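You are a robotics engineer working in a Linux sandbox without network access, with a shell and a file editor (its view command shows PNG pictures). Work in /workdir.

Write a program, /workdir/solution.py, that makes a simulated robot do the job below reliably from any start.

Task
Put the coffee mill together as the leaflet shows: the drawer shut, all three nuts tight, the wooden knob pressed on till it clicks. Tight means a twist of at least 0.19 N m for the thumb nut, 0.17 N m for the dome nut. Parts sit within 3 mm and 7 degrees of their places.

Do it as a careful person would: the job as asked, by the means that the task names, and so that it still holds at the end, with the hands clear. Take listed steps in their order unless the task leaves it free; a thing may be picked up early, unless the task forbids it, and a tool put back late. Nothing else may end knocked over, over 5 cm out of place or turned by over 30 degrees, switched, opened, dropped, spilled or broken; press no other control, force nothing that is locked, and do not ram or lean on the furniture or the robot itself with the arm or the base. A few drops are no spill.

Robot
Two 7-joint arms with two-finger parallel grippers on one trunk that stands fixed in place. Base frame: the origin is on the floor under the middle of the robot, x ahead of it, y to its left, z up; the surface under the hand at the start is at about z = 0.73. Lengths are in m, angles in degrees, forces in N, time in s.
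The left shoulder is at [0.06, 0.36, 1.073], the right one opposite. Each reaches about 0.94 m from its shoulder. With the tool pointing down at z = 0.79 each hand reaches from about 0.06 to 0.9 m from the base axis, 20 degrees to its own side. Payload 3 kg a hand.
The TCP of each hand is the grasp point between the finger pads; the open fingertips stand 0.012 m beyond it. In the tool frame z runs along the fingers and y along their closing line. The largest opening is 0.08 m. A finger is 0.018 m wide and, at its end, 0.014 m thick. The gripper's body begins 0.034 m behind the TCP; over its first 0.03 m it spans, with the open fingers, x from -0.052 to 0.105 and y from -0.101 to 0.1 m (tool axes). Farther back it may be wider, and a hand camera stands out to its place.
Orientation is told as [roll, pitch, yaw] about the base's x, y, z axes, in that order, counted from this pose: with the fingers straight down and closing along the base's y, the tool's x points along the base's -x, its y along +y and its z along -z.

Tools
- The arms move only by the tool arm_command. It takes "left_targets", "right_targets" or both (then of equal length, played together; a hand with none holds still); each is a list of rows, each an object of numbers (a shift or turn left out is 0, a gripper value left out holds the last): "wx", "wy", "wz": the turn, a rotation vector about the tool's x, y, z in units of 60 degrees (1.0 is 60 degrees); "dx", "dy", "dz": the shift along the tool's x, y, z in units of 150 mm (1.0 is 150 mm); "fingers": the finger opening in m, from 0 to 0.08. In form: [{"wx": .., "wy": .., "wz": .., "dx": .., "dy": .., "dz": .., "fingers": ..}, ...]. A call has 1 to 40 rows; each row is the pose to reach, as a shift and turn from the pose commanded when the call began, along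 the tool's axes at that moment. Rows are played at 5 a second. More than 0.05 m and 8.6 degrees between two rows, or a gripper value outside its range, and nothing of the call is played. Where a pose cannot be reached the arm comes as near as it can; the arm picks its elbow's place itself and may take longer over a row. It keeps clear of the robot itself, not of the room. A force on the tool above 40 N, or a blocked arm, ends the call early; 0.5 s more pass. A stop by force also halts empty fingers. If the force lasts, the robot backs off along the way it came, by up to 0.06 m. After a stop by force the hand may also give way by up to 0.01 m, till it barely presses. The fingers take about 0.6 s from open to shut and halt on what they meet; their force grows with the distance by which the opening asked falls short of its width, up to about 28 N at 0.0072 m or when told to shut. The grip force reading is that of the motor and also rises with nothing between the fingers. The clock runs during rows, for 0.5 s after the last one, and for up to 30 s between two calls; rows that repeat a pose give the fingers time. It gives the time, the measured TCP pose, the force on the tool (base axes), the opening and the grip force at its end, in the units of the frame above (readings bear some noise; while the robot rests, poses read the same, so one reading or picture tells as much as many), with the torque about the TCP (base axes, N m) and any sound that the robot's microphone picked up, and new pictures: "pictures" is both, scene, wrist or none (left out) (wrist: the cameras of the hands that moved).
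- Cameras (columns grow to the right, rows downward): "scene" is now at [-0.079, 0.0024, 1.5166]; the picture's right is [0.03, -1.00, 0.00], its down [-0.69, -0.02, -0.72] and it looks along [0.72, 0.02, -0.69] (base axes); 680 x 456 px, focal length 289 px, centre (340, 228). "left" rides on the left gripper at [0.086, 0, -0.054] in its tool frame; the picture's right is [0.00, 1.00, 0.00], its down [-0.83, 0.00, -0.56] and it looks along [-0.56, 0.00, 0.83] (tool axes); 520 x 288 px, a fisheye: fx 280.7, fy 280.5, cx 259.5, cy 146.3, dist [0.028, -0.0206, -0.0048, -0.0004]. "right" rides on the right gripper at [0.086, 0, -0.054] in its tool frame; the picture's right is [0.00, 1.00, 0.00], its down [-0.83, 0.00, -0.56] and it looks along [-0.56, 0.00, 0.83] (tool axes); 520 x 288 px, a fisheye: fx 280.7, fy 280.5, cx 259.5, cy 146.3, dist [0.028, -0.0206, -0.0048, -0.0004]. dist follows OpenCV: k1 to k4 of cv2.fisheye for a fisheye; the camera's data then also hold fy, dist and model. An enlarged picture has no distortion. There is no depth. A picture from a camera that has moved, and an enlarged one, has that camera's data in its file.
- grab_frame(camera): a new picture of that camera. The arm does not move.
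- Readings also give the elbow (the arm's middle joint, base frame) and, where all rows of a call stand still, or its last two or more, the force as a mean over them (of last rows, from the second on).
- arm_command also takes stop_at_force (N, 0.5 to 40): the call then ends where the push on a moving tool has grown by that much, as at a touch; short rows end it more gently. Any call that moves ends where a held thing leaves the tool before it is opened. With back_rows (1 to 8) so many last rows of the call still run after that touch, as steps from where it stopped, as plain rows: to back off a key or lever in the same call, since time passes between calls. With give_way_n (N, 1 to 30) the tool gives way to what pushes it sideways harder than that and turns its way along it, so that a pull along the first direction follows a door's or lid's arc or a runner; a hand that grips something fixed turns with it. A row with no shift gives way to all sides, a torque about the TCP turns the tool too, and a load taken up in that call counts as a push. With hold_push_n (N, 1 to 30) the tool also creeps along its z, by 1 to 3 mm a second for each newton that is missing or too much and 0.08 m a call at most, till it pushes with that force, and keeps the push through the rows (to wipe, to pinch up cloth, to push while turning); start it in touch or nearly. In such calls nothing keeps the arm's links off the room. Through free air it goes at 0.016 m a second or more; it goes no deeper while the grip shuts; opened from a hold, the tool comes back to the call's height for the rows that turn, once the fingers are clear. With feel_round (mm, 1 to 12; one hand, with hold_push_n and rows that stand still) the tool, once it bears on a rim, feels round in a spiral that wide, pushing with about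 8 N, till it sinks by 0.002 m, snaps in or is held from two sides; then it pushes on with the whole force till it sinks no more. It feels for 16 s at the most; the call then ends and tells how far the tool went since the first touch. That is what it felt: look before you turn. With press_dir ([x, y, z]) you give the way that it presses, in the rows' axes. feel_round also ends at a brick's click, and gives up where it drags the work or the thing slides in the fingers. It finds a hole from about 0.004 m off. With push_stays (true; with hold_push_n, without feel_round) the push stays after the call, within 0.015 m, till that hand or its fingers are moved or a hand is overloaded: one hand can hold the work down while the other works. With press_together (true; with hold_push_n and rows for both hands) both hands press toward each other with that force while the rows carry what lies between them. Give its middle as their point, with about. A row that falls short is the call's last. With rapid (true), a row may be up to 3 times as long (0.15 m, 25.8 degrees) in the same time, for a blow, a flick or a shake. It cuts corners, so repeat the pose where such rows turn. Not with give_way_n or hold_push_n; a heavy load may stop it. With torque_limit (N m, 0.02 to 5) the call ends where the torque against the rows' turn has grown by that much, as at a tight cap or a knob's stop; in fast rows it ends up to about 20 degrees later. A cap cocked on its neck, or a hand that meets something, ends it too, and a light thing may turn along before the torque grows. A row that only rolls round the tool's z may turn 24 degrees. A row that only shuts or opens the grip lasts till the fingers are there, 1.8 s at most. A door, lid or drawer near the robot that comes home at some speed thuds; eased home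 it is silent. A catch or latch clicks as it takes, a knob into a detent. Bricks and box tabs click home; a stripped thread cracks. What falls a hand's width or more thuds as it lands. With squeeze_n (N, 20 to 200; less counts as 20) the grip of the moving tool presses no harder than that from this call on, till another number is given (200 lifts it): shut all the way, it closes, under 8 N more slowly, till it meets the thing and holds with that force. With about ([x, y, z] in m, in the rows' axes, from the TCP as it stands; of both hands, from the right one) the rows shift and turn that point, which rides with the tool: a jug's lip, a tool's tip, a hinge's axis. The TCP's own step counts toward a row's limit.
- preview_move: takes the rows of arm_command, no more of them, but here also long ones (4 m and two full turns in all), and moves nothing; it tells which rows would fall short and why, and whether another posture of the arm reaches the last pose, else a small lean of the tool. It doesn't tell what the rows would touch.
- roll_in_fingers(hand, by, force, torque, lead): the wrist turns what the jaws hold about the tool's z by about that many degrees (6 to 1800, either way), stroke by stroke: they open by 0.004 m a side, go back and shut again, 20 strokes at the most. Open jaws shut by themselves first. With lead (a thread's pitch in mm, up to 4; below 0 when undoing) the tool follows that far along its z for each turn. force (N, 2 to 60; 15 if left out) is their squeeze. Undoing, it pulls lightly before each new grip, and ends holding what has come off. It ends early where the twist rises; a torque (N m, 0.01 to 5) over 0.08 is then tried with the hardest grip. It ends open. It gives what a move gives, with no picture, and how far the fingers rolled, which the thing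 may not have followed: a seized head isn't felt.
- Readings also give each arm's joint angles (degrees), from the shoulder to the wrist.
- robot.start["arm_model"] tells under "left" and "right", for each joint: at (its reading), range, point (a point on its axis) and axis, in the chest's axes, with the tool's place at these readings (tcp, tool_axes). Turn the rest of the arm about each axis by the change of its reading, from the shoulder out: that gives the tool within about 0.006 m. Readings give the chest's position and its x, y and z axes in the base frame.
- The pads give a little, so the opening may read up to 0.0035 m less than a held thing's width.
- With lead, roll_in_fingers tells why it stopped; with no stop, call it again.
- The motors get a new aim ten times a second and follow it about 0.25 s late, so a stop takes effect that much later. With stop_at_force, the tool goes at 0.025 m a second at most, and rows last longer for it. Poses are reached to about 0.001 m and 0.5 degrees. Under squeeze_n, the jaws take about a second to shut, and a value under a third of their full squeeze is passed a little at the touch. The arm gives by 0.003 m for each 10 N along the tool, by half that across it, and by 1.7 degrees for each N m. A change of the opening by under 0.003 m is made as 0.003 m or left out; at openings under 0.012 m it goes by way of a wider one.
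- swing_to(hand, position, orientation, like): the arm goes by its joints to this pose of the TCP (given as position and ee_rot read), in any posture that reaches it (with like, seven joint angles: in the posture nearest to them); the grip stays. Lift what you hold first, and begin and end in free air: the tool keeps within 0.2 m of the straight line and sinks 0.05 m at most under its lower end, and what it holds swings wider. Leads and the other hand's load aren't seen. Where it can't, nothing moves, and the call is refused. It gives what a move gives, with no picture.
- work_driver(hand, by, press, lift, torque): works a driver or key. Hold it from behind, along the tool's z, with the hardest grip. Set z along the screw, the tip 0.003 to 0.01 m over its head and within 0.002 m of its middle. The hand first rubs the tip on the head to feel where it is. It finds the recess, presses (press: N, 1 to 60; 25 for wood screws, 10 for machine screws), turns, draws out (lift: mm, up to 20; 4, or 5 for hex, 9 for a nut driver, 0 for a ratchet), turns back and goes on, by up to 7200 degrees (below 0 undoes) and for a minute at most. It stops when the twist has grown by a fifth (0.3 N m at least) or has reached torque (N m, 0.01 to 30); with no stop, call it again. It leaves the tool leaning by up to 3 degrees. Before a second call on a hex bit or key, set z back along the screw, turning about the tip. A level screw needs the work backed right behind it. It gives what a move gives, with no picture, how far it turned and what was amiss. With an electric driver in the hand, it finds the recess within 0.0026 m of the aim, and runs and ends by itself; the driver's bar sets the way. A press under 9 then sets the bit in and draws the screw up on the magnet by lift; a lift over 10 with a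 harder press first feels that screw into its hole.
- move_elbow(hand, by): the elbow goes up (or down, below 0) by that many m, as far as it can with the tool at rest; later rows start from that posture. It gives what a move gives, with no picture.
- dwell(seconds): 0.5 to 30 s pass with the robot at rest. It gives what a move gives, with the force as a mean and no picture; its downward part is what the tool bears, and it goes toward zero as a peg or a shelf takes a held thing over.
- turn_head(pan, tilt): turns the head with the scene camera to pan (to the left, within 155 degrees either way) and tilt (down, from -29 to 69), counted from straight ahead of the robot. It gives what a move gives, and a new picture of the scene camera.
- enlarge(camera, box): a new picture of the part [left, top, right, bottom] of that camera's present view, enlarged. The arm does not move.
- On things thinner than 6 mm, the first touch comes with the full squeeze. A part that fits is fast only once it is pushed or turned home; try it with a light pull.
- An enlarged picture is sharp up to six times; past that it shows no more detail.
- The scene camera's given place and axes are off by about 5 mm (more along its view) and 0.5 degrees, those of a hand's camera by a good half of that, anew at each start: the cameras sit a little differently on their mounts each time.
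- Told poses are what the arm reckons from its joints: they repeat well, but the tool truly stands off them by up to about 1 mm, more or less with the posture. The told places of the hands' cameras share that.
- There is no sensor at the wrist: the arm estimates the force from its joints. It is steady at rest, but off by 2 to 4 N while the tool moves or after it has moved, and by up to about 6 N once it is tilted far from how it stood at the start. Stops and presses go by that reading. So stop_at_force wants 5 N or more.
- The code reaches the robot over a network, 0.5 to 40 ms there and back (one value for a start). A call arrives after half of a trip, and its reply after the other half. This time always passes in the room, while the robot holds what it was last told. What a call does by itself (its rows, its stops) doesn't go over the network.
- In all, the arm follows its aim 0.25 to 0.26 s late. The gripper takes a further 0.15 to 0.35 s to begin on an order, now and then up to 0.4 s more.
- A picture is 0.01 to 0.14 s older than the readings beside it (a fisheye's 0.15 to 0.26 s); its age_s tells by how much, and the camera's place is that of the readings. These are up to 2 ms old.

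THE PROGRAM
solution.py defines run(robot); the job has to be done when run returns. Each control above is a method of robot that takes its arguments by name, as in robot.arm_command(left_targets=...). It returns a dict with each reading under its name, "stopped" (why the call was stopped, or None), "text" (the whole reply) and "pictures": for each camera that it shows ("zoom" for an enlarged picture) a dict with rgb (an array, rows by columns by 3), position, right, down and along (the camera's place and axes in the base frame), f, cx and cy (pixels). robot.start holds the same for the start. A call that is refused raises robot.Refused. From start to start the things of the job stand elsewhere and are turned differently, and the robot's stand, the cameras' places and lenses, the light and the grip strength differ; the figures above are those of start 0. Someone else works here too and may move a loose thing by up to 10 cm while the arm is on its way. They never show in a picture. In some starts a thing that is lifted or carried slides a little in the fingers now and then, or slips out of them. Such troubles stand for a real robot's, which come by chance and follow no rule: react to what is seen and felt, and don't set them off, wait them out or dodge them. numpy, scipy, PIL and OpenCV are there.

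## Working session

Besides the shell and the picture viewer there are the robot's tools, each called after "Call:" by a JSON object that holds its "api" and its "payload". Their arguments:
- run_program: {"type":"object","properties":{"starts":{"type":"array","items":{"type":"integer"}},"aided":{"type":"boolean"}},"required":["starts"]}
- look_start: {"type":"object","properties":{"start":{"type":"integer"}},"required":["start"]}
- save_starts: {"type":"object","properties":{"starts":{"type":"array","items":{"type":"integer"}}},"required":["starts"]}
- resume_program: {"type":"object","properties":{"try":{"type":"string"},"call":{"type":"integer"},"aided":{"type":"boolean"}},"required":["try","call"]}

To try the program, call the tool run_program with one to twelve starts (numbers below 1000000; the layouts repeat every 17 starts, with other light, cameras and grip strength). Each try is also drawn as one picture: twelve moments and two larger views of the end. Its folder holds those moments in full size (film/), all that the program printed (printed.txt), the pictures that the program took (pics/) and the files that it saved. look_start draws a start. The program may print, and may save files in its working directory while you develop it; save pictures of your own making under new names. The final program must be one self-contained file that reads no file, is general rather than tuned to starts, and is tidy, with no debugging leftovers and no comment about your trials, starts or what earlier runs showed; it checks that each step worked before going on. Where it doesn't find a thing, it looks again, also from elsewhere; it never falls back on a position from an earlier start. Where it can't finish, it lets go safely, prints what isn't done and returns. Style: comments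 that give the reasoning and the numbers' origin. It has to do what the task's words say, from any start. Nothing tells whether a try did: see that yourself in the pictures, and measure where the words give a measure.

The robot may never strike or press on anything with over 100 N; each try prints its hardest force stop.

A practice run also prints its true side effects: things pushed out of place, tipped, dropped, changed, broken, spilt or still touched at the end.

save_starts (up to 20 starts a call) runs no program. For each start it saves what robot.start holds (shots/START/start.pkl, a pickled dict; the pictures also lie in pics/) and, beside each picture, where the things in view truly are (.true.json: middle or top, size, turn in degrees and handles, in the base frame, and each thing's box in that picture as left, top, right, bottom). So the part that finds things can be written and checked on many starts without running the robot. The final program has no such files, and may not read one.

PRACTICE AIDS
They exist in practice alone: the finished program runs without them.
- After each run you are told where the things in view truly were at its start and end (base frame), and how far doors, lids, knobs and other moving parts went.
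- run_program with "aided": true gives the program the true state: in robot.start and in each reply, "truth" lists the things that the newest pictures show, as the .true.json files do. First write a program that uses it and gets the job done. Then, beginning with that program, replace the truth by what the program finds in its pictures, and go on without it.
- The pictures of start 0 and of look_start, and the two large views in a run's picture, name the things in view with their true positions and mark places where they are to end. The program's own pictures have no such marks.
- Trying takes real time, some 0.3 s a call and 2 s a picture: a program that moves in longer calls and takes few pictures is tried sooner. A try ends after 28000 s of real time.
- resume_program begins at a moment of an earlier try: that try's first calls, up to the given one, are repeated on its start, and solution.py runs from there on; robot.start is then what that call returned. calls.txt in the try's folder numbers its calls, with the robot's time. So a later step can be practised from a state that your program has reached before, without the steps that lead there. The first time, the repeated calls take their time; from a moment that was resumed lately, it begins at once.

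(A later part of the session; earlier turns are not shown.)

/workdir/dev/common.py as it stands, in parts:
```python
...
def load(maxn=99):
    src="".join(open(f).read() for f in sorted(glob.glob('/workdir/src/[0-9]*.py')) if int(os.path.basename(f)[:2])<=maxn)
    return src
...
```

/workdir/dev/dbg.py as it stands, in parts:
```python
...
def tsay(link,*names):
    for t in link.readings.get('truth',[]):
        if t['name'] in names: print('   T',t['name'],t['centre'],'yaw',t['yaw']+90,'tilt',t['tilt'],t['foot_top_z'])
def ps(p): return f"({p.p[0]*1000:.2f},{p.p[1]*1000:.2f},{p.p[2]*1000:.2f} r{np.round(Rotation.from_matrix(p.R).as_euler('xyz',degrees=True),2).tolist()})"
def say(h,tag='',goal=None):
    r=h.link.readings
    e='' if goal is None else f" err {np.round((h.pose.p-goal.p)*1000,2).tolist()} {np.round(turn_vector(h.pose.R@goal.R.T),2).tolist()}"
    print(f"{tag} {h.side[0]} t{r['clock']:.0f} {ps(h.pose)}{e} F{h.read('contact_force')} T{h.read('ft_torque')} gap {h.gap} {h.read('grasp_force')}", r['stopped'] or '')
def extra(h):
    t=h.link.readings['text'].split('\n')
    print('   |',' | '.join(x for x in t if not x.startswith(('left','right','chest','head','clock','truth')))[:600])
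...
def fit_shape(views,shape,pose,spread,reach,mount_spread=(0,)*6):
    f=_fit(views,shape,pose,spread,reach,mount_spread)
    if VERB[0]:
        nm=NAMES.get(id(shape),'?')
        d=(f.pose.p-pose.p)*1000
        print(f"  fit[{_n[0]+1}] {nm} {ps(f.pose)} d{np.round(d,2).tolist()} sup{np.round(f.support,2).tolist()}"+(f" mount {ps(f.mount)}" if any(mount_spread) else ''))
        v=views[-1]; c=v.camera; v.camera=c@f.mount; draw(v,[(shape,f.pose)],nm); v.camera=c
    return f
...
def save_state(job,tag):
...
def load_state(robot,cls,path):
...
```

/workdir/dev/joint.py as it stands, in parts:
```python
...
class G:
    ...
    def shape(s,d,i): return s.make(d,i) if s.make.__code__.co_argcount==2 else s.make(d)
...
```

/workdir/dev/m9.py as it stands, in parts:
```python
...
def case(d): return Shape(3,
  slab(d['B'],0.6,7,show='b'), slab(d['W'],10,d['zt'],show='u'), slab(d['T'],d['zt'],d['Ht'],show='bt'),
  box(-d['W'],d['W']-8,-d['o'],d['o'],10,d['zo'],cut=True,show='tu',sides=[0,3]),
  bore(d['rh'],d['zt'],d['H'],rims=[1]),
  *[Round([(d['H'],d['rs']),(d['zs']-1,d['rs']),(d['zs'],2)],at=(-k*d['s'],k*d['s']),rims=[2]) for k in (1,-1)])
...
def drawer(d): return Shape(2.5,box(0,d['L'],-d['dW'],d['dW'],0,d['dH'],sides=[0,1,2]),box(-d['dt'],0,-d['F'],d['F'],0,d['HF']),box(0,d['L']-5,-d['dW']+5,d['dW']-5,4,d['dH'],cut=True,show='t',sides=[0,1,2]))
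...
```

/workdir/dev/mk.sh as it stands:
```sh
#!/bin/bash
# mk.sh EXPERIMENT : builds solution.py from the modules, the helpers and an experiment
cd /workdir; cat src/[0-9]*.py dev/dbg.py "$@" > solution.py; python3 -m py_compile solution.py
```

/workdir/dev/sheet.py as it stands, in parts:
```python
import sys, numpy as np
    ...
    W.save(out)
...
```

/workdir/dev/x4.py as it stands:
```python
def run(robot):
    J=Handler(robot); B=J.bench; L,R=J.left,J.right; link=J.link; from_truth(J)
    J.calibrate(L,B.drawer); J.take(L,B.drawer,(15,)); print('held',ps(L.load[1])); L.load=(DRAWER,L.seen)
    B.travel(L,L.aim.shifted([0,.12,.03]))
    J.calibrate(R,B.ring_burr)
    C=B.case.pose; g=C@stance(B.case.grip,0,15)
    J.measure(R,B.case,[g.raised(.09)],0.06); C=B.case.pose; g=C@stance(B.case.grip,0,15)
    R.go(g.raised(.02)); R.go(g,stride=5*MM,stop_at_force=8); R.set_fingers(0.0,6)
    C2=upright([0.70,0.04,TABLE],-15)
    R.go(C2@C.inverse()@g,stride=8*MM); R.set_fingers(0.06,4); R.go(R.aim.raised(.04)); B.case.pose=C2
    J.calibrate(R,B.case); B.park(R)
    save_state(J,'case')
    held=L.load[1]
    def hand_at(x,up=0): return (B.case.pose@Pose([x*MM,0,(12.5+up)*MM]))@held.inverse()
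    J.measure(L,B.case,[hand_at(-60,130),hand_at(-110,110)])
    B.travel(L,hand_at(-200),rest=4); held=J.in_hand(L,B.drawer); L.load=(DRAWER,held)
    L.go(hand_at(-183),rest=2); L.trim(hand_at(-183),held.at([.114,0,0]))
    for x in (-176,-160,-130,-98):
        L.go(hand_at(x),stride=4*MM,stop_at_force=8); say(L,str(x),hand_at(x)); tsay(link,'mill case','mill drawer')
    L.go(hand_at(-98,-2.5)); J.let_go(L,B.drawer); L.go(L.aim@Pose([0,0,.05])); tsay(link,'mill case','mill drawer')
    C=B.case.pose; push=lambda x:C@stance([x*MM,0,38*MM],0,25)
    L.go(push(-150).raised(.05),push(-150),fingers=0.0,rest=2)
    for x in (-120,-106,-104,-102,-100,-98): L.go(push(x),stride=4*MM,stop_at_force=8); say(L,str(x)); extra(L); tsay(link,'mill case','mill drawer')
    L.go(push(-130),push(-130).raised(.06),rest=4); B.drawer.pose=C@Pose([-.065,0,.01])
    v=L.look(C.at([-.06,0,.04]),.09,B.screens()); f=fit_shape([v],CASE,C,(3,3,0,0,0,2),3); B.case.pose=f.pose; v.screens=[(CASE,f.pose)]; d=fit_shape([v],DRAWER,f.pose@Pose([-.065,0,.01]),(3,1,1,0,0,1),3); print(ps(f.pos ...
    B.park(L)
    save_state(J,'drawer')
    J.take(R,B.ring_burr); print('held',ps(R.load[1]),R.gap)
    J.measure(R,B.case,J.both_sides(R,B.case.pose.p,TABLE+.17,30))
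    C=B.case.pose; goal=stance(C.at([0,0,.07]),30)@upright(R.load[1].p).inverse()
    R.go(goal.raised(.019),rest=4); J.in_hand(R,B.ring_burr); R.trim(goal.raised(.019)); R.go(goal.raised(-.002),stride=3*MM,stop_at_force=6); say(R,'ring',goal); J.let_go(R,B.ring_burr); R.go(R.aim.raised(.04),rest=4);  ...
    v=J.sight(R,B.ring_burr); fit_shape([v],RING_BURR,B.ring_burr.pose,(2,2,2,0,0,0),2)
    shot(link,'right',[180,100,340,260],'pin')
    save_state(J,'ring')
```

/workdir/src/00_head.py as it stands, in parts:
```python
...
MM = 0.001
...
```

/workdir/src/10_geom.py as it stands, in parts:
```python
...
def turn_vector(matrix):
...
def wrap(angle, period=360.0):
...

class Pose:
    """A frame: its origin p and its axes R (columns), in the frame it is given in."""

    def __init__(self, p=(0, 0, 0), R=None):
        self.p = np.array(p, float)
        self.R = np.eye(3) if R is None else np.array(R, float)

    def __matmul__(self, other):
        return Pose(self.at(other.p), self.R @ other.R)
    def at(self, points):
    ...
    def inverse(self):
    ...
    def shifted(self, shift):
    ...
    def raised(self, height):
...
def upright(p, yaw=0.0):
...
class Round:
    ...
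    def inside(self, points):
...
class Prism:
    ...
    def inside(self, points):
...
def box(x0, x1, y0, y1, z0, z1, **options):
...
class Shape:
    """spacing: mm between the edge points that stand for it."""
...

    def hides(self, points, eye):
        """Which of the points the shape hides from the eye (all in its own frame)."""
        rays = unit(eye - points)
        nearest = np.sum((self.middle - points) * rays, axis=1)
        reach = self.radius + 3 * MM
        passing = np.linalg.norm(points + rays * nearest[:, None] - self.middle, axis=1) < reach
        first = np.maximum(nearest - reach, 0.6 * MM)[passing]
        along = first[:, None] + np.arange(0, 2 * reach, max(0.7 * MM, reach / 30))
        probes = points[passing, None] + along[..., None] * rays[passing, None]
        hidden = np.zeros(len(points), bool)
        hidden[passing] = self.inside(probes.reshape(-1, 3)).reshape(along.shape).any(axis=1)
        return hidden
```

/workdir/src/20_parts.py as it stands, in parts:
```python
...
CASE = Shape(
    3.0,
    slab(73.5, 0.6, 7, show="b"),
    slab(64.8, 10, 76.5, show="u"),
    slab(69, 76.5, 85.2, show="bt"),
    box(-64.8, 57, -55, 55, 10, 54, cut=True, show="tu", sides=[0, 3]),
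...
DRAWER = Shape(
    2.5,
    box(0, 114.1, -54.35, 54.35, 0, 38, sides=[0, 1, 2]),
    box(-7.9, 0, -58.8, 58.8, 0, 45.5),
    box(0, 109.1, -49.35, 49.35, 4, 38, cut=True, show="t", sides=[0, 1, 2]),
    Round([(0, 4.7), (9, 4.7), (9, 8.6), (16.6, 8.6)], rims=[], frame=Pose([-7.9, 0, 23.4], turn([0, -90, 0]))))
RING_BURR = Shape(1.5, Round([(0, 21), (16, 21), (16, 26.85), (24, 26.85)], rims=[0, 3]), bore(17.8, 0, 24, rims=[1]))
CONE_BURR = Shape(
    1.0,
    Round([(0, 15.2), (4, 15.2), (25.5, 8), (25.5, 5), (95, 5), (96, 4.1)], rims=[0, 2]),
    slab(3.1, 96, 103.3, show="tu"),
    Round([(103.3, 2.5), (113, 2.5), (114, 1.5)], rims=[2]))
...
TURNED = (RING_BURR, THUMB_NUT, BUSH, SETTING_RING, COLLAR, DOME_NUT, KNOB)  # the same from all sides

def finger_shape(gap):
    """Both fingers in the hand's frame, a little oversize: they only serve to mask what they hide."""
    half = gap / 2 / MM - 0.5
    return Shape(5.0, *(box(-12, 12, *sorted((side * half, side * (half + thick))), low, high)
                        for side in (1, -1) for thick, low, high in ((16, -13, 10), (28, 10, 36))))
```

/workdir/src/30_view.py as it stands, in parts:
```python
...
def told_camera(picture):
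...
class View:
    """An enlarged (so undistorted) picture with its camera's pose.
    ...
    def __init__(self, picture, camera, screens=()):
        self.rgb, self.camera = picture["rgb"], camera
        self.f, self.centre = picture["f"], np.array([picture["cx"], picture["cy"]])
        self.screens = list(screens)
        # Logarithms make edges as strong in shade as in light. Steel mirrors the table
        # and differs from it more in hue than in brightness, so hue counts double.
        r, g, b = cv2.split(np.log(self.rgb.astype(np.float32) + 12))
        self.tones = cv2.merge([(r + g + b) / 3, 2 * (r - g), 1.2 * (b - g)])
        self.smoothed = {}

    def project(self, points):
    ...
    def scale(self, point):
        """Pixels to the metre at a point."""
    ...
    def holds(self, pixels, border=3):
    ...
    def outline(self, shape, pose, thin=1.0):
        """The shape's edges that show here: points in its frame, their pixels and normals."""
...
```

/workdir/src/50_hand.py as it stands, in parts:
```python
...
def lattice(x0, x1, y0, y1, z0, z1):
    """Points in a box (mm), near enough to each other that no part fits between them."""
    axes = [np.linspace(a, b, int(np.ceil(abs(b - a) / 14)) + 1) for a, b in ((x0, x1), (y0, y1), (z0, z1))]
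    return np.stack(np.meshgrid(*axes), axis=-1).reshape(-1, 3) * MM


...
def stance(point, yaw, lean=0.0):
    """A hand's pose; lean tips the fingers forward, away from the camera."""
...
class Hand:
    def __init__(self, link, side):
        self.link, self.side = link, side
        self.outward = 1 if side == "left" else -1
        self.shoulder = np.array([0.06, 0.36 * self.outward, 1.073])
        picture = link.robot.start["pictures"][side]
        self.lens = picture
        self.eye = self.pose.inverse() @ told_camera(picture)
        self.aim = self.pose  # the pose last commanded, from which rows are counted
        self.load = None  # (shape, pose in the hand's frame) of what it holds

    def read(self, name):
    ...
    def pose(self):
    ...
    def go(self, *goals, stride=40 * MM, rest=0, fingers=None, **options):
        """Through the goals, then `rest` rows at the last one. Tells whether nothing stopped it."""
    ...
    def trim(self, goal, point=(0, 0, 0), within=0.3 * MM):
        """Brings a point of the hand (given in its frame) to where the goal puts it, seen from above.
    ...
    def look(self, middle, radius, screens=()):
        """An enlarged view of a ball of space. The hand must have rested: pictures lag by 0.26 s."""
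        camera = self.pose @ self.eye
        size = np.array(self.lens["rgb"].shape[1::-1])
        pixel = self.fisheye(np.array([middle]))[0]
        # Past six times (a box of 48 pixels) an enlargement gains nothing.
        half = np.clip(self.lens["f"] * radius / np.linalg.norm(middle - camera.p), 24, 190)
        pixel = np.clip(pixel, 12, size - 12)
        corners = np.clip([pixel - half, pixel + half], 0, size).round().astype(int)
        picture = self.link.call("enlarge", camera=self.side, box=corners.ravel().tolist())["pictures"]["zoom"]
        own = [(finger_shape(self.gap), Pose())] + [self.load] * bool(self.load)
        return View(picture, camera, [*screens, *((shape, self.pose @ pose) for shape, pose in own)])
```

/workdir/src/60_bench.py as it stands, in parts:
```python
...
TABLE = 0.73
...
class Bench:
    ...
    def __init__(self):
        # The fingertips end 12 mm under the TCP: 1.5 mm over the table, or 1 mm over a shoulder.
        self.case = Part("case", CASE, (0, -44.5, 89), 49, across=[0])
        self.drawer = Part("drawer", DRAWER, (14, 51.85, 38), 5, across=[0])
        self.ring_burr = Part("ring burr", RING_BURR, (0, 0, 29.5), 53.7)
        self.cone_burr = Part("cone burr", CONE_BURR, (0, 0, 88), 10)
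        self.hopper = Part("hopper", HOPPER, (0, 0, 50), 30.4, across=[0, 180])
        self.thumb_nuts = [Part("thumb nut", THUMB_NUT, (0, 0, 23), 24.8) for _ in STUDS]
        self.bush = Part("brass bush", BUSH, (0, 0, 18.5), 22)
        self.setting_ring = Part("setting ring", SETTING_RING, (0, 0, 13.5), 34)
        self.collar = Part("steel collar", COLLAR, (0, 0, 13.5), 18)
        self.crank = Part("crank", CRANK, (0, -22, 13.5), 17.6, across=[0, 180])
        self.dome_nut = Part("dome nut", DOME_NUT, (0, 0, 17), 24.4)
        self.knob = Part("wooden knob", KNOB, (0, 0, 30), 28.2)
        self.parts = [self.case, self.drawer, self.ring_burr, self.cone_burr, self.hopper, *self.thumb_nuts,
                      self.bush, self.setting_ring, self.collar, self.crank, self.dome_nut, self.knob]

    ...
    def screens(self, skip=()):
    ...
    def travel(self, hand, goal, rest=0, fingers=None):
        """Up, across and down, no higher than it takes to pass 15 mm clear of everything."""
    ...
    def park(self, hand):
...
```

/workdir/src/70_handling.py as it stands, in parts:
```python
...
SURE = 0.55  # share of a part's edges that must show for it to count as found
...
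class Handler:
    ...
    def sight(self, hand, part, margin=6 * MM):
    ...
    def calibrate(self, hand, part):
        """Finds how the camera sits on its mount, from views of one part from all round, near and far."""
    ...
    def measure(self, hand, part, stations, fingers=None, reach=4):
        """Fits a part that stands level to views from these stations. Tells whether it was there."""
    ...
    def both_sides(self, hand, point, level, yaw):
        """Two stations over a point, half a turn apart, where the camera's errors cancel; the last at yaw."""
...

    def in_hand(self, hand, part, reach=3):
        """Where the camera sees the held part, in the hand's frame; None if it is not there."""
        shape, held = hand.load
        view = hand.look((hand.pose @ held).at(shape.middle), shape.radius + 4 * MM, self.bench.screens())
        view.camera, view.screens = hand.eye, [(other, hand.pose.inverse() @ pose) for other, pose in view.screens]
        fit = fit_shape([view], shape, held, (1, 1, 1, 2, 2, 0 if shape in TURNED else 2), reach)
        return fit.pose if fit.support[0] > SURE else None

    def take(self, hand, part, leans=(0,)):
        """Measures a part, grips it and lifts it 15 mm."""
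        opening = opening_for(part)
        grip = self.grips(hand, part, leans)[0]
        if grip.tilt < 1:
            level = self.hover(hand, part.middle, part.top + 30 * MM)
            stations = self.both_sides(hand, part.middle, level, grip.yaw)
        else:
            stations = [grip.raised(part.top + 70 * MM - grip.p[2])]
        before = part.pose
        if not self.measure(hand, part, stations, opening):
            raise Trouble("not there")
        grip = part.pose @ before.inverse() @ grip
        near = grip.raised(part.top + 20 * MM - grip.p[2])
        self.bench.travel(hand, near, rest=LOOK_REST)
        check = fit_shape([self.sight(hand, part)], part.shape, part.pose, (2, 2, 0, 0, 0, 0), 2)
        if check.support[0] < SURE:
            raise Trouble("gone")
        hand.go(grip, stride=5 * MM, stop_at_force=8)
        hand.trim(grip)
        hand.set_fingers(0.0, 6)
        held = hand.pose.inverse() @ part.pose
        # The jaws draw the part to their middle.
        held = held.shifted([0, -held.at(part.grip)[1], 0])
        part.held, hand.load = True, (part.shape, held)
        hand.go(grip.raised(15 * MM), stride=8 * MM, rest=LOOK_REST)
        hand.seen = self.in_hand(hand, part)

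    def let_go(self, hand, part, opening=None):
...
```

```bash
cd /workdir/runs/013_start0; head -24 printed.txt | cut -c1-210; python3 ../../dev/sheet.py 4 400 v00[3678]*.jpg v009*.jpg v010*
```

```text
  fit[1] drawer (588.43,189.46,730.00 r[0.0, -0.01, 6.38]) d[0.9, 0.92, 0.0] sup[0.84, 0.89, 0.78, 0.88, 0.94] mount (2.66,-1.08,-4.03 r[0.3, -0.34, 0.0])
  fit[2] drawer (588.47,189.42,729.90 r[0.0, 0.0, 6.28]) d[0.04, -0.04, -0.1] sup[0.88]
  fit[3] drawer (588.67,189.13,729.90 r[0.0, 0.0, 6.28]) d[0.2, -0.29, 0.0] sup[0.88]
  fit[4] drawer (-22.89,-51.70,-32.08 r[-0.15, 15.11, -0.36]) d[-0.47, 0.23, 0.2] sup[0.85]
held (-22.42,-51.93,-32.28 r[-0.08, 15.1, 0.06])
  fit[5] ring (615.76,-67.58,730.00 r[-0.01, 0.0, 6.0]) d[-0.24, 0.42, 0.0] sup[0.98, 0.95, 0.96, 0.94, 0.83] mount (-3.33,2.03,0.02 r[-0.05, 0.36, -0.67])
  fit[6] case (782.48,-40.72,729.83 r[0.0, 0.0, -26.63]) d[-0.52, 0.28, -0.17] sup[0.87]
  fit[7] case (701.12,39.28,730.00 r[0.01, 0.0, -14.8]) d[1.12, -0.72, 0.0] sup[0.96, 0.94, 0.94, 0.95, 0.97] mount (0.70,0.66,-1.10 r[0.1, -0.24, 0.22])
== state case call 67 t 112.1
  fit[8] case (701.14,39.03,729.91 r[0.0, 0.0, -15.21]) d[0.02, -0.25, -0.09] sup[0.76, 0.73]
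  fit[9] drawer (-23.66,-51.40,-32.28 r[0.46, 15.62, 0.04]) d[-0.77, 0.3, -0.2] sup[0.7]
-176 l t128 (556.80,131.90,779.30 r[-0.4, -15.7, -15.1]) err [-1.69, 0.54, -0.16] [0.04, -0.09, 0.04] F[-2.1, 2.0, -3.5] T[-0.19, 0.09, -0.26] gap 0.0046 27.9 
   T mill case [0.71, 0.036, 0.78] yaw -15.0 tilt 0 [0.73, 0.831]
   T mill drawer [0.572, 0.074, 0.764] yaw -15.0 tilt 2 [0.738, 0.79]
-160 l t129 (572.80,127.20,779.50 r[-0.4, -15.7, -15.0]) err [-1.13, 0.03, 0.04] [0.04, -0.09, 0.14] F[-2.4, -0.9, -1.8] T[0.09, 0.0, -0.03] gap 0.0046 28.3 
   T mill case [0.726, 0.031, 0.78] yaw -15.0 tilt 0 [0.73, 0.831]
   T mill drawer [0.588, 0.069, 0.764] yaw -15.0 tilt 3 [0.738, 0.79]
-130 l t132 (601.70,119.30,779.30 r[-0.4, -15.8, -15.1]) err [-1.18, 0.0, -0.16] [0.01, -0.19, 0.04] F[-2.1, -0.2, -2.1] T[-0.07, 0.0, -0.06] gap 0.0048 28.2 
   T mill case [0.754, 0.022, 0.78] yaw -15.0 tilt 0 [0.73, 0.831]
   T mill drawer [0.616, 0.061, 0.764] yaw -15.0 tilt 3 [0.737, 0.791]
-98 l t134 (632.70,111.60,779.30 r[-0.4, -15.7, -15.1]) err [-1.06, 0.7, -0.16] [0.04, -0.09, 0.04] F[-1.8, 0.5, -1.8] T[0.02, 0.05, -0.08] gap 0.0046 28.0 
   T mill case [0.784, 0.013, 0.78] yaw -15.0 tilt 0 [0.73, 0.831]
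   T mill drawer [0.647, 0.054, 0.763] yaw -15.0 tilt 4 [0.736, 0.791]
   T mill case [0.784, 0.013, 0.78] yaw -15.0 tilt 0 [0.73, 0.831]
```

View /workdir/pics/sheet.png

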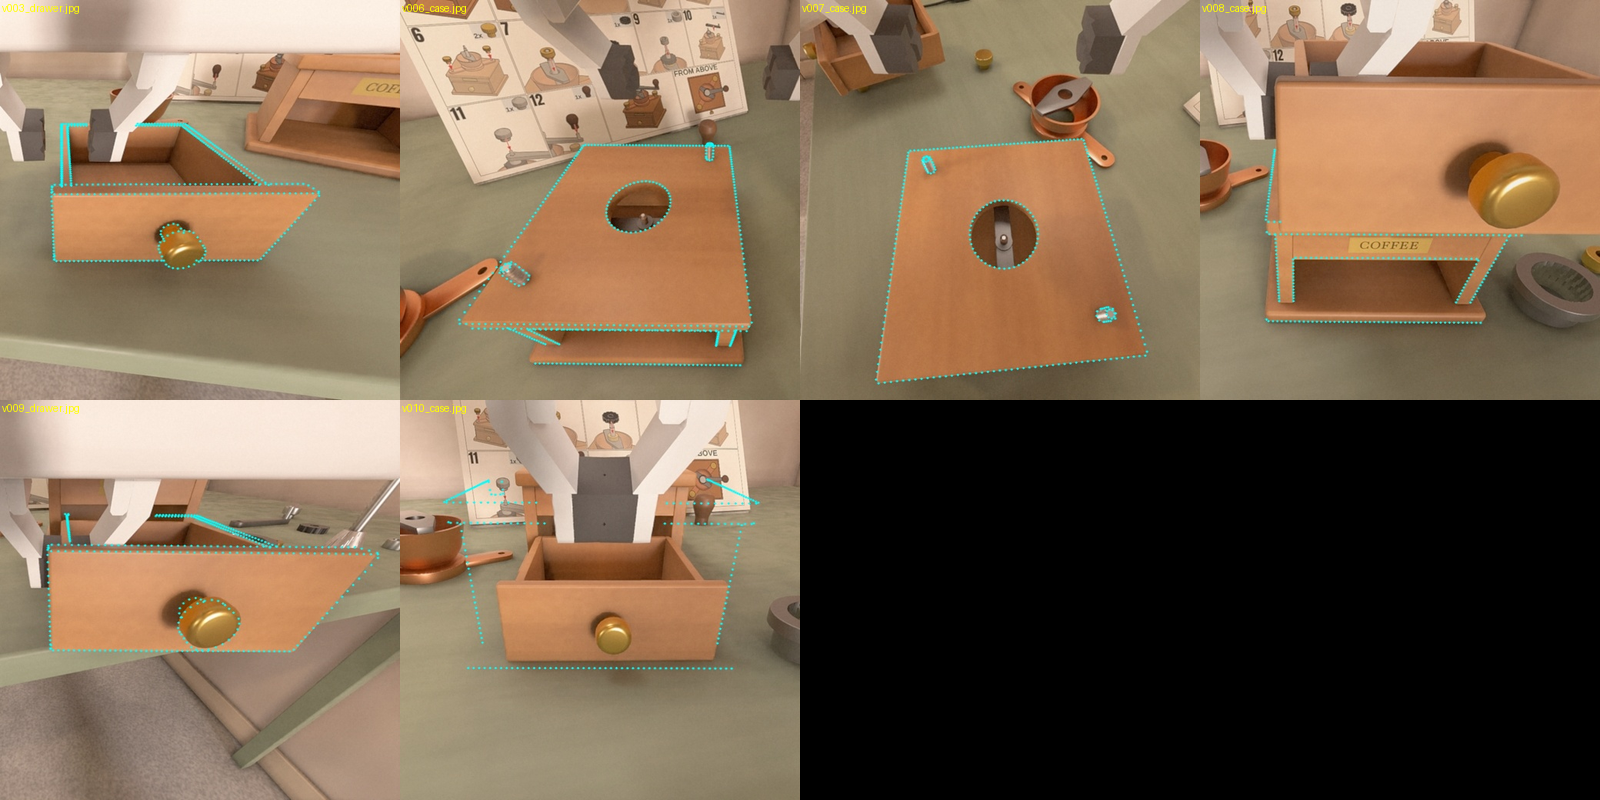

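```bash
cd /workdir/src; cat >> 30_view.py <<'E'

    def edge_maps(self, slack):
        """For 8 directions of its normal: how surely (0 to 1) an edge runs within `slack` pixels."""
        slack = int(max(1, round(slack)))
        if slack not in self.maps:
            blur = 1 + slack / 4
            smooth = cv2.GaussianBlur(self.tones, (0, 0), blur)
            dx, dy = (cv2.Sobel(smooth, cv2.CV_32F, k, 1 - k, scale=blur / 4) for k in (1, 0))
            slopes = [np.linalg.norm(dx * float(np.cos(a)) + dy * float(np.sin(a)), axis=2)
                      for a in np.arange(8) * np.pi / 8]
            disc = cv2.getStructuringElement(cv2.MORPH_ELLIPSE, (2 * slack + 1,) * 2)
            # An edge is steep across and level along; 0.08 is that of steel on the table.
            maps = [np.clip((slopes[k] - 1.5 * slopes[k - 4]) / 0.08, 0, 1) for k in range(8)]
            self.maps[slack] = np.stack([cv2.dilate(np.sqrt(m), disc) for m in maps])
        return self.maps[slack]

    def match(self, shape, pose, shifts, slack):
        """How well the shape's outline lies on edges (0 to 1), for each of these shifts of it."""
        points, _, normals = self.outline(shape, pose, thin=max(1.0, shape.radius / MM / shape.spacing / 12))
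        if len(points) < 12:
            return np.zeros(len(shifts))
        maps = self.edge_maps(slack * self.scale(pose.at(shape.middle)))
        ways = np.round(np.arctan2(normals[:, 1], normals[:, 0]) * 8 / np.pi).astype(int) % 8
        pixels = np.round(self.project(pose.at(points) + shifts[:, None])).astype(int)
        seen = self.holds(pixels, 0)
        pixels[~seen] = 0
        return (maps[ways, pixels[..., 1], pixels[..., 0]] * seen).mean(axis=1)
E
python3 - <<'E'
s=open('30_view.py').read()
s=s.replace("self.smoothed = {}","self.smoothed, self.maps = {}, {}")
open('30_view.py','w').write(s)
s=open('10_geom.py').read()
s=s.replace('''class Pose:''','''def grid(*axes):
    """Every combination of the values along the axes, a row each."""
    return np.stack(np.meshgrid(*axes, indexing="ij"), axis=-1).reshape(-1, len(axes))


class Pose:''')
open('10_geom.py','w').write(s)
s=open('50_hand.py').read()
s=s.replace('''    axes = [np.linspace(a, b, int(np.ceil(abs(b - a) / 14)) + 1) for a, b in ((x0, x1), (y0, y1), (z0, z1))]
    return np.stack(np.meshgrid(*axes), axis=-1).reshape(-1, 3) * MM''','''    return grid(*(np.linspace(a, b, int(np.ceil(abs(b - a) / 14)) + 1) for a, b in ((x0, x1), (y0, y1), (z0, z1)))) * MM''')
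open('50_hand.py','w').write(s)
s=open('60_bench.py').read()
s=s.replace("(14, 51.85, 38)","(28, 51.85, 36)")
open('60_bench.py','w').write(s)
s=open('70_handling.py').read()
a=s.index("        fit = fit_shape([view], shape, held, (1, 1, 1"); b=s.index("    def take(")
s=s[:a]+'''        spread = (1, 1, 1, 1, 2, 0 if shape in TURNED else 2)
        fits = [fit_shape([view], shape, held, spread, 1.5)]
        # Between flat pads a part can slide in x and z, and swing about the closing line.
        shifts = grid(np.arange(-10, 11), [0], np.arange(-14, 5)) * MM
        starts = []
        for pitch in np.arange(-15, 16, 3 if shape.radius < 30 * MM else 1.5):
            swung = held.swung([0, pitch, 0], np.zeros(3))
            scores = view.match(shape, swung, shifts, 0.5 * MM)
            starts.append((scores.max(), swung.shifted(shifts[scores.argmax()])))
        for _, start in sorted(starts, key=lambda row: -row[0])[:2]:
            fits.append(fit_shape([view], shape, start, spread, 1.5))
        fit = max(fits, key=lambda fit: fit.support[0] + 0.03 * (fit is fits[0]))
        return fit.pose if fit.support[0] > SURE else None

'''+s[b:]
s=s.replace("def in_hand(self, hand, part, reach=3):","def in_hand(self, hand, part):").replace("shape.radius + 4 * MM, self.bench","shape.radius + 8 * MM, self.bench")
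open('70_handling.py','w').write(s)
E
cd /workdir; python3 - <<'E'
import pickle,numpy as np,sys
sys.path.insert(0,'/workdir/dev')
from common import *
exec(load(30))
L=pickle.load(open('runs/009_start15/log.pkl','rb'))
print(L[12][2]['right'],L[12][2]['position'],L[12][2]['f'],L[12][2]['cx'])
for h in ('right','left'):
    E=[(Pose(l[3][h+'_position'],Rotation.from_euler('xyz',l[3][h+'_ee_rot'],degrees=True).as_matrix()),told_camera(l[2])) for l in L if l[1]==h]
    M=[a.R.T@b.R for a,b in E]
    print(h,np.std([turn_vector(m@M[0].T) for m in M],0))
E
python3 - <<'E'
s=open('/workdir/dev/x4.py').read()
s=s.replace("""    J.calibrate(L,B.drawer); J.take""","""    J.calibrate(R,B.ring_burr); B.travel(R,stance([.62,-.15,.92],0))
    J.calibrate(L,B.drawer); J.take""").replace("""    J.calibrate(R,B.ring_burr)
    C=""","    C=").replace("[0.70,0.04,TABLE]","[0.68,0.085,TABLE]").replace("J.calibrate(R,B.case); B.park(R)","B.park(R)").replace("L.aim.shifted([0,.12,.03])","stance([.6,.33,.83],0,15)")
s=s.replace("for x in (-176,-160,-130,-98):","for x in (-176,-160,-112):").replace("hand_at(-98,-2.5)","hand_at(-112,-2.5)").replace("(-120,-106,-104,-102,-100,-98)","(-106,-102,-100,-98)")
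s=s.replace("    J.take(R,B.ring_burr)","    J.calibrate(R,B.case); J.take(R,B.ring_burr)")
open('/workdir/dev/x4.py','w').write(s)
E
dev/mk.sh dev/x4.py
```

```text
[0.0023 1.     0.0032] [ 0.5926 -0.1594  0.9591] 1401.1 262.4
right [0.03825205 0.03960738 0.02485183]
left [0.032365   0.04256062 0.02464012]
```

Call:
{"api": "run_program", "payload": {"starts": [0], "aided": true}}

```text
start 0: the program crashed; ended at 148 s after 90 calls; force stops 0; side effects: none; picture: runs/014_start0/film.png
truly, at the start (base frame, m): mill case middle [0.783, -0.041, 0.78], turned -117.0 degrees; mill drawer middle [0.632, 0.194, 0.753], turned -83.0 degrees; ring burr middle [0.616, -0.068, 0.742], turned -84.0 degrees; cone burr middle [0.604, -0.199, 0.787], turned -89.0 degrees; copper hopper middle [0.818, 0.169, 0.753], turned -71.0 degrees; brass bush middle [0.634, -0.135, 0.736], turned -117.0 degrees; setting ring middle [0.693, -0.293, 0.734], turned -83.0 degrees; steel collar middle [0.605, -0.297, 0.735], turned -72.0 degrees; crank middle [0.747, -0.256, 0.743], turned -93.0 degrees; thumb nut middle [0.596, 0.309, 0.741], turned -80.0 degrees; thumb nut middle [0.763, 0.297, 0.741], turned -89.0 degrees; dome nut middle [0.779, -0.36, 0.741], turned -83.0 degrees; wooden knob middle [0.927, -0.17, 0.75], turned -80.0 degrees
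truly, at the end (base frame, m): mill case middle [0.701, 0.082, 0.78], turned -104.0 degrees; mill drawer middle [0.669, 0.09, 0.763], turned -105.0 degrees; ring burr middle [0.616, -0.068, 0.742], turned -84.0 degrees; cone burr middle [0.604, -0.199, 0.787], turned -89.0 degrees; copper hopper middle [0.818, 0.169, 0.753], turned -71.0 degrees; brass bush middle [0.634, -0.135, 0.736], turned -117.0 degrees; setting ring middle [0.693, -0.293, 0.734], turned -83.0 degrees; steel collar middle [0.605, -0.297, 0.735], turned -72.0 degrees; crank middle [0.747, -0.256, 0.743], turned -93.0 degrees; thumb nut middle [0.596, 0.309, 0.741], turned -80.0 degrees; thumb nut middle [0.763, 0.297, 0.741], turned -89.0 degrees; dome nut middle [0.779, -0.36, 0.741], turned -83.0 degrees; wooden knob middle [0.927, -0.17, 0.75], turned -80.0 degrees; black lead middle [0.656, 0.534, 0.732]; black plug middle [0.778, 0.486, 0.736], turned -90.0 degrees; leaflet middle [1.073, -0.073, 0.863], turned -90.0 degrees
e row's line, as far along as the tool got
   T mill case [0.698, 0.083, 0.78] yaw -14.0 tilt 0 [0.73, 0.831]
   T mill drawer [0.63, 0.099, 0.763] yaw -13.0 tilt 5 [0.734, 0.793]
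  STOP l t115 (551.60,119.00,772.00 r[0.0, -25.1, -14.9]) F[-0.6, -0.4, -1.6] T[-0.09, -0.07, -0.1] gap 0.0 21.6 stopped in row 2 (left hand): the force on the tool changed by as much as was asked; the commanded pose now lies on the row's line, as far along as the tool got
-102 l t115 (551.60,119.00,772.00 r[0.0, -25.1, -14.9]) F[-0.6, -0.4, -1.6] T[-0.09, -0.07, -0.1] gap 0.0 21.6 stopped in row 2 (left hand): the force on the tool changed by as much as was asked; the commanded pose now lies on the row's line, as far along as the tool got
   | stopped in row 2 (left hand): the force on the tool changed by as much as was asked; the commanded pose now lies on the row's line, as far along as the tool got
   T mill case [0.701, 0.082, 0.78] yaw -14.0 tilt 0 [0.73, 0.831]
   T mill drawer [0.636, 0.098, 0.763] yaw -14.0 tilt 0 [0.74, 0.786]
-100 l t117 (585.30,110.30,767.70 r[-0.0, -25.1, -15.0]) F[-0.5, 2.3, -1.4] T[-0.22, 0.15, -0.15] gap 0.0 22.0 
   | 
   T mill case [0.701, 0.082, 0.78] yaw -14.0 tilt 0 [0.73, 0.831]
   T mill drawer [0.666, 0.09, 0.763] yaw -15.0 tilt 0 [0.74, 0.786]
-98 l t118 (588.10,110.50,767.20 r[0.0, -25.1, -14.9]) F[0.9, -0.8, -0.9] T[0.07, 0.25, -0.05] gap 0.0 22.0 
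   | 
   T mill case [0.701, 0.082, 0.78] yaw -14.0 tilt 0 [0.73, 0.831]
   T mill drawer [0.669, 0.09, 0.763] yaw -15.0 tilt 0 [0.74, 0.786]
  fit[13] case (681.82,84.10,729.82 r[0.0, 0.0, -14.92]) d[-0.42, -0.62, 0.0] sup[0.37]
  fit[14] drawer (621.65,100.48,740.91 r[0.0, 0.0, -14.36]) d[2.64, -0.36, 1.09] sup[0.57]
(-62.36,0.33,11.09 r[0.0, 0.0, 0.56])
== state drawer call 76 t 123.5
  fit[15] case (685.77,85.47,729.82 r[-0.01, -0.0, -14.41]) d[3.95, 1.37, 0.0] sup[0.41, 0.54, 0.33, 0.38, 0.4] mount (0.17,-0.20,-0.73 r[-0.16, -0.12, -0.06])
Traceback (most recent call last):
  File "solution.py", line 956, in run
    J.calibrate(R,B.case); J.take(R,B.ring_burr); print('held',ps(R.load[1]),R.gap)
    ~~~~~~~~~~~^^^^^^^^^^
  File "solution.py", line 763, in calibrate
    raise Trouble(f"the {part.name} did not stay in sight")
<run_path>.Trouble: the case did not stay in sight
```

```bash
cd /workdir/runs/014_start0; grep -v "^   |" printed.txt | head -32 | cut -c1-170; python3 ../../dev/sheet.py 4 400 v01[0-4]*.jpg; python3 -c "
from PIL import Image
import glob
print(sorted(glob.glob('film/*')))"
```

```text
  fit[1] ring (615.50,-67.70,730.00 r[0.0, -0.02, 6.0]) d[-0.5, 0.3, 0.0] sup[0.95, 0.95, 0.93, 0.96, 0.79] mount (-2.35,2.64,-0.15 r[0.19, -0.04, 0.05])
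  fit[2] drawer (588.47,189.25,730.00 r[0.02, -0.02, 6.48]) d[0.93, 0.71, 0.0] sup[0.85, 0.89, 0.72, 0.9, 0.95] mount (2.34,-0.82,-4.04 r[0.32, -0.2, -0.07])
  fit[3] drawer (588.68,189.17,729.96 r[0.0, 0.0, 6.49]) d[0.21, -0.08, -0.04] sup[0.91]
  fit[4] drawer (588.82,189.05,729.96 r[0.0, 0.0, 6.49]) d[0.14, -0.13, 0.0] sup[0.87]
  fit[5] drawer (-36.43,-51.78,-27.74 r[-0.09, 14.76, -0.15]) d[0.18, 0.02, -0.29] sup[0.89]
  fit[6] drawer (-36.43,-51.78,-27.74 r[-0.09, 14.76, -0.15]) d[0.18, 0.02, -0.29] sup[0.89]
  fit[7] drawer (-36.71,-51.62,-27.54 r[0.52, 15.52, -0.03]) d[0.6, 0.17, -0.06] sup[0.68]
held (-36.61,-51.80,-27.46 r[-0.03, 15.1, -0.11])
  fit[8] case (783.27,-40.64,729.92 r[0.0, 0.0, -27.41]) d[0.27, 0.36, -0.08] sup[0.9]
== state case call 48 t 86.8
  fit[9] case (682.24,84.72,729.82 r[0.0, 0.0, -14.9]) d[2.24, -0.28, -0.18] sup[0.75, 0.79]
  fit[10] drawer (-37.24,-51.64,-28.18 r[0.15, 14.57, 0.19]) d[-0.81, 0.14, -0.43] sup[0.65]
  fit[11] drawer (-37.76,-51.65,-28.64 r[0.15, 17.1, -0.15]) d[0.07, 0.13, 0.16] sup[0.8]
  fit[12] drawer (-37.56,-51.67,-29.01 r[0.01, 16.97, -0.31]) d[-0.42, 0.11, 0.77] sup[0.83]
-176 l t102 (552.10,173.50,781.00 r[-0.2, -17.1, -14.6]) err [0.33, 0.39, 0.06] [-0.12, -0.1, -0.06] F[-0.9, -0.2, -3.8] T[-0.02, -0.01, 0.03] gap 0.0046 28.3 
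   T mill case [0.682, 0.085, 0.78] yaw -15.0 tilt 0 [0.73, 0.831]
   T mill drawer [0.554, 0.119, 0.766] yaw -15.0 tilt 0 [0.742, 0.789]
-160 l t104 (567.60,169.40,780.50 r[-0.2, -17.0, -14.6]) err [0.37, 0.4, -0.44] [-0.1, -0.0, -0.06] F[-2.1, 0.6, -2.6] T[-0.18, -0.11, 0.0] gap 0.0046 28.2 
   T mill case [0.682, 0.085, 0.78] yaw -15.0 tilt 0 [0.73, 0.831]
   T mill drawer [0.57, 0.115, 0.765] yaw -15.0 tilt 0 [0.742, 0.789]
-112 l t107 (614.30,157.20,781.40 r[-0.2, -17.1, -14.6]) err [0.68, 0.54, 0.46] [-0.12, -0.1, -0.06] F[-1.6, 0.2, -1.4] T[-0.11, -0.04, -0.09] gap 0.0046 28.1 
   T mill case [0.682, 0.085, 0.78] yaw -15.0 tilt 0 [0.73, 0.831]
   T mill drawer [0.616, 0.103, 0.766] yaw -15.0 tilt 0 [0.743, 0.79]
   T mill case [0.682, 0.085, 0.78] yaw -15.0 tilt 0 [0.73, 0.831]
   T mill drawer [0.615, 0.103, 0.763] yaw -15.0 tilt 0 [0.74, 0.786]
  STOP l t114 (549.90,118.50,773.30 r[-0.1, -25.3, -14.9]) F[-4.2, 0.6, 4.1] T[-0.05, -0.24, -0.06] gap 0.0 22.6 stopped in row 5 (left hand): the force on the tool chang
-106 l t114 (549.90,118.50,773.30 r[-0.1, -25.3, -14.9]) F[-4.2, 0.6, 4.1] T[-0.05, -0.24, -0.06] gap 0.0 22.6 stopped in row 5 (left hand): the force on the tool changed
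   T mill case [0.698, 0.083, 0.78] yaw -14.0 tilt 0 [0.73, 0.831]
   T mill drawer [0.63, 0.099, 0.763] yaw -13.0 tilt 5 [0.734, 0.793]
  STOP l t115 (551.60,119.00,772.00 r[0.0, -25.1, -14.9]) F[-0.6, -0.4, -1.6] T[-0.09, -0.07, -0.1] gap 0.0 21.6 stopped in row 2 (left hand): the force on the tool chang
-102 l t115 (551.60,119.00,772.00 r[0.0, -25.1, -14.9]) F[-0.6, -0.4, -1.6] T[-0.09, -0.07, -0.1] gap 0.0 21.6 stopped in row 2 (left hand): the force on the tool changed
   T mill case [0.701, 0.082, 0.78] yaw -14.0 tilt 0 [0.73, 0.831]
['film/00_0s.png', 'film/01_17s.png', 'film/02_32s.png', 'film/03_45s.png', 'film/04_58s.png', 'film/05_69s.png', 'film/06_79s.png', 'film/07_92s.png', 'film/08_104s.png', 'film/09_117s.png', 'film/10_133s.png', 'film/11_148s.png']
```

View /workdir/pics/sheet.png

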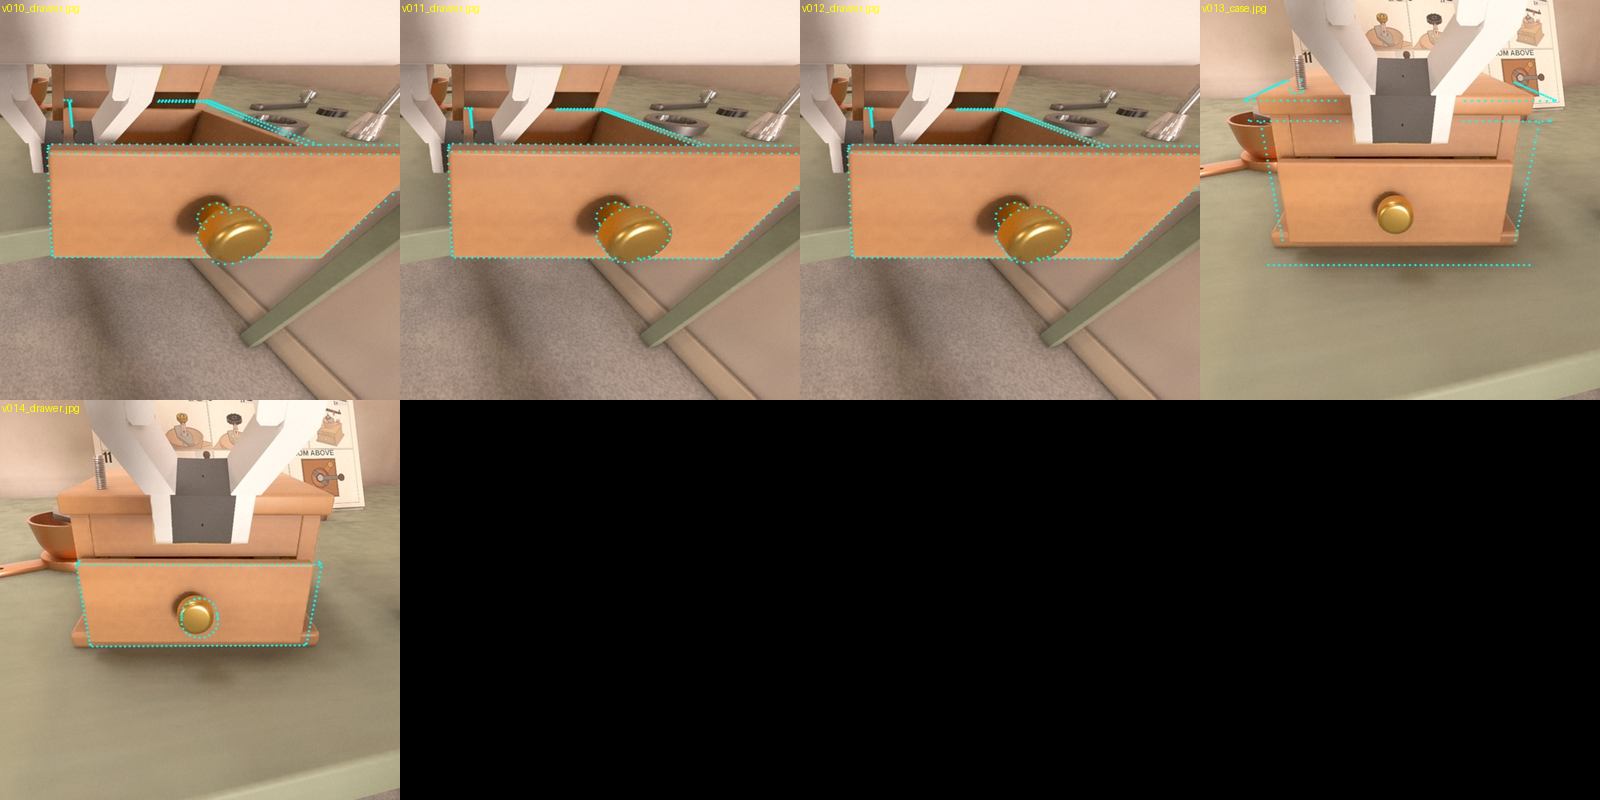

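```bash
cd /workdir; sed -n '46,50p' runs/014_start0/calls.txt | cut -c1-150; cd src; python3 - <<'E'
s=open('50_hand.py').read()
s=s.replace('''        self.eye = self.pose.inverse() @ told_camera(picture)
''','''        self.eye = self.told_eye = self.pose.inverse() @ told_camera(picture)
''')
s=s.replace('''        camera = self.pose @ self.eye
        size =''','''        size =''').replace("np.linalg.norm(middle - camera.p)","np.linalg.norm(middle - self.pose.at(self.eye.p))")
s=s.replace('''        own = [(finger_shape(self.gap), Pose())] + [self.load] * bool(self.load)
        return View(picture, camera, [*screens, *((shape, self.pose @ pose) for shape, pose in own)])''','''        # The camera's axes come with more digits than the hand's angles.
        hand = Pose(self.pose.p, told_camera(picture).R @ self.told_eye.R.T)
        own = [(gripper_shape(self.gap), Pose())] + [self.load] * bool(self.load)
        return View(picture, hand @ self.eye, [*screens, *((shape, hand @ pose) for shape, pose in own)])''')
open('50_hand.py','w').write(s)
s=open('20_parts.py').read()
a=s.index('def finger_shape')
s=s[:a]+'''def gripper_shape(gap):
    """Palm and fingers in the hand's frame, a little oversize: they only serve to mask what they hide."""
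    half = gap / 2 / MM - 0.5
    fingers = [box(-11, 11, *sorted((side * half, side * (half + thick))), low, high)
               for side in (1, -1) for thick, low, high in ((16, -13, 8), (28, 8, 34))]
    return Shape(8.0, box(-20, 20, -101, 101, 33, 60), *fingers)
'''
open('20_parts.py','w').write(s)
s=open('10_geom.py').read()
a=s.index('    def hides(')
s=s[:a]+'''    def hides(self, points, eye):
        """Which of the points the shape hides from the eye (all in its own frame)."""
        rays = eye - points
        # The stretch of each ray that lies in the box round the shape, probed at 60 places.
        with np.errstate(divide="ignore", invalid="ignore"):
            ends = (np.array([self.low - MM, self.high + MM])[:, None] - points) / rays
        first = np.maximum(ends.min(axis=0).max(axis=1), 0.6 * MM / np.linalg.norm(rays, axis=1))
        last = np.minimum(ends.max(axis=0).min(axis=1), 1)
        hidden = first < last
        if hidden.any():
            along = np.linspace(first[hidden], last[hidden], 60).T
            probes = points[hidden, None] + along[..., None] * rays[hidden, None]
            hidden[hidden] = self.inside(probes.reshape(-1, 3)).reshape(along.shape).any(axis=1)
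        return hidden
'''
open('10_geom.py','w').write(s)
E
cd ..; cat > dev/x5.py <<'E'
def lower(J,h,part,goal_of,entry,tip=(0,0,0),force=6,off=(0,0,0)):
    B=J.bench
    B.travel(h,goal_of().raised(entry+.006),rest=4)
    seen=J.in_hand(h,part); print(' geom',ps(h.load[1]),'\n seen0',ps(h.seen),'\n seen1',ps(seen))
    g=goal_of().shifted(np.array(off)*MM)
    h.go(g.raised(entry+.002),stride=4*MM); h.trim(g.raised(entry+.002),h.load[1].at(tip))
    h.go(g.raised(-.0015),stride=3*MM,stop_at_force=force); say(h,part.name,g)
def run(robot):
    J=load_state(robot,Handler,'/workdir/runs/014_start0/state_case.pkl'); B=J.bench; L,R=J.left,J.right; link=J.link
    for h in (L,R): h.told_eye=Pose([-.086,0,.0544],Rotation.from_euler('xyz',[145.66,-0.06,89.95],degrees=True).as_matrix())
    held=L.load[1]
    def hand_at(x,up=0): return (B.case.pose@Pose([x*MM,0,(12.5+up)*MM]))@held.inverse()
    J.measure(L,B.case,[hand_at(-60,130),hand_at(-110,110)])
    B.travel(L,hand_at(-200),rest=4); held=J.in_hand(L,B.drawer); L.load=(DRAWER,held)
    L.go(hand_at(-183),rest=2); L.trim(hand_at(-183),held.at([.114,0,0]))
    L.go(hand_at(-165),stride=4*MM,stop_at_force=8,rest=4)
    v=L.look(B.case.pose.at([-.065,0,.05]),.09); fit_shape([v],CASE,B.case.pose,(1,1,.5,0,0,.5),1.5); fit_shape([v],CASE,B.case.pose@Pose([-.014,0,0]),(1,1,.5,0,0,.5),1.5)
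    L.go(hand_at(-110),stride=5*MM,stop_at_force=8)
    L.go(hand_at(-110,-2.5)); J.let_go(L,B.drawer); L.go(L.aim@Pose([0,0,.04])); tsay(link,'mill case','mill drawer')
    C=B.case.pose; push=lambda x:C@stance([x*MM,0,38*MM],0,25)
    L.go(push(-160).raised(.04),push(-160),fingers=0.0,rest=2)
    for x in (-108,-104,-102,-100): L.go(push(x),stride=5*MM,stop_at_force=8); say(L,str(x)); extra(L); tsay(link,'mill case','mill drawer')
    L.go(push(-130),push(-130).raised(.09),rest=4,fingers=0.08); B.drawer.pose=C@Pose([-.065,0,.01])
    v=L.look(C.at([-.06,0,.04]),.09,B.screens()); f=fit_shape([v],CASE,C,(3,3,0,0,0,2),3); B.case.pose=f.pose; v.screens=v.screens[-1:]+[(CASE,f.pose)]; d=fit_shape([v],DRAWER,f.pose@Pose([-.065,0,.01]),(3,1,1,0,0,1),3); print(ps(f.pose.inverse()@d.pose))
    B.park(L)
    J.calibrate(R,B.case)
    save_state(J,'drawer')
    J.take(R,B.ring_burr); print('gap',R.gap)
    J.measure(R,B.case,J.both_sides(R,B.case.pose.p,TABLE+.17,30))
    lower(J,R,B.ring_burr,lambda:stance(B.case.pose.at([0,0,.07]),30)@upright(R.load[1].p).inverse(),.016)
    J.let_go(R,B.ring_burr); R.go(R.aim.raised(.05),rest=4); tsay(link,'mill case','ring burr')
    v=J.sight(R,B.ring_burr); fit_shape([v],RING_BURR,B.ring_burr.pose,(2,2,2,0,0,0),2)
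    save_state(J,'ring')
    J.take(R,B.cone_burr); print('gap',R.gap)
    J.measure(R,B.case,J.both_sides(R,B.case.pose.p,TABLE+.21,30))
    k=wrap(B.case.pose.yaw+R.load[1].inverse().yaw-30,90); print(k)
    lower(J,R,B.cone_burr,lambda:stance(B.case.pose.at([0,0,.063]),30+k)@upright(R.load[1].p).inverse(),.008)
    tsay(link,'mill case','ring burr','cone burr')
    J.let_go(R,B.cone_burr); R.go(R.aim.raised(.05),rest=4); tsay(link,'mill case','ring burr','cone burr')
    v=J.sight(R,B.cone_burr); fit_shape([v],CONE_BURR,B.cone_burr.pose,(1,1,2,1,1,5),2)
    save_state(J,'cone')
E
dev/mk.sh dev/x5.py
```

```text
46 82.5 s arm_command
47 83.9 s arm_command
48 86.8 s arm_command
49 87.8 s arm_command
50 90.3 s arm_command
```

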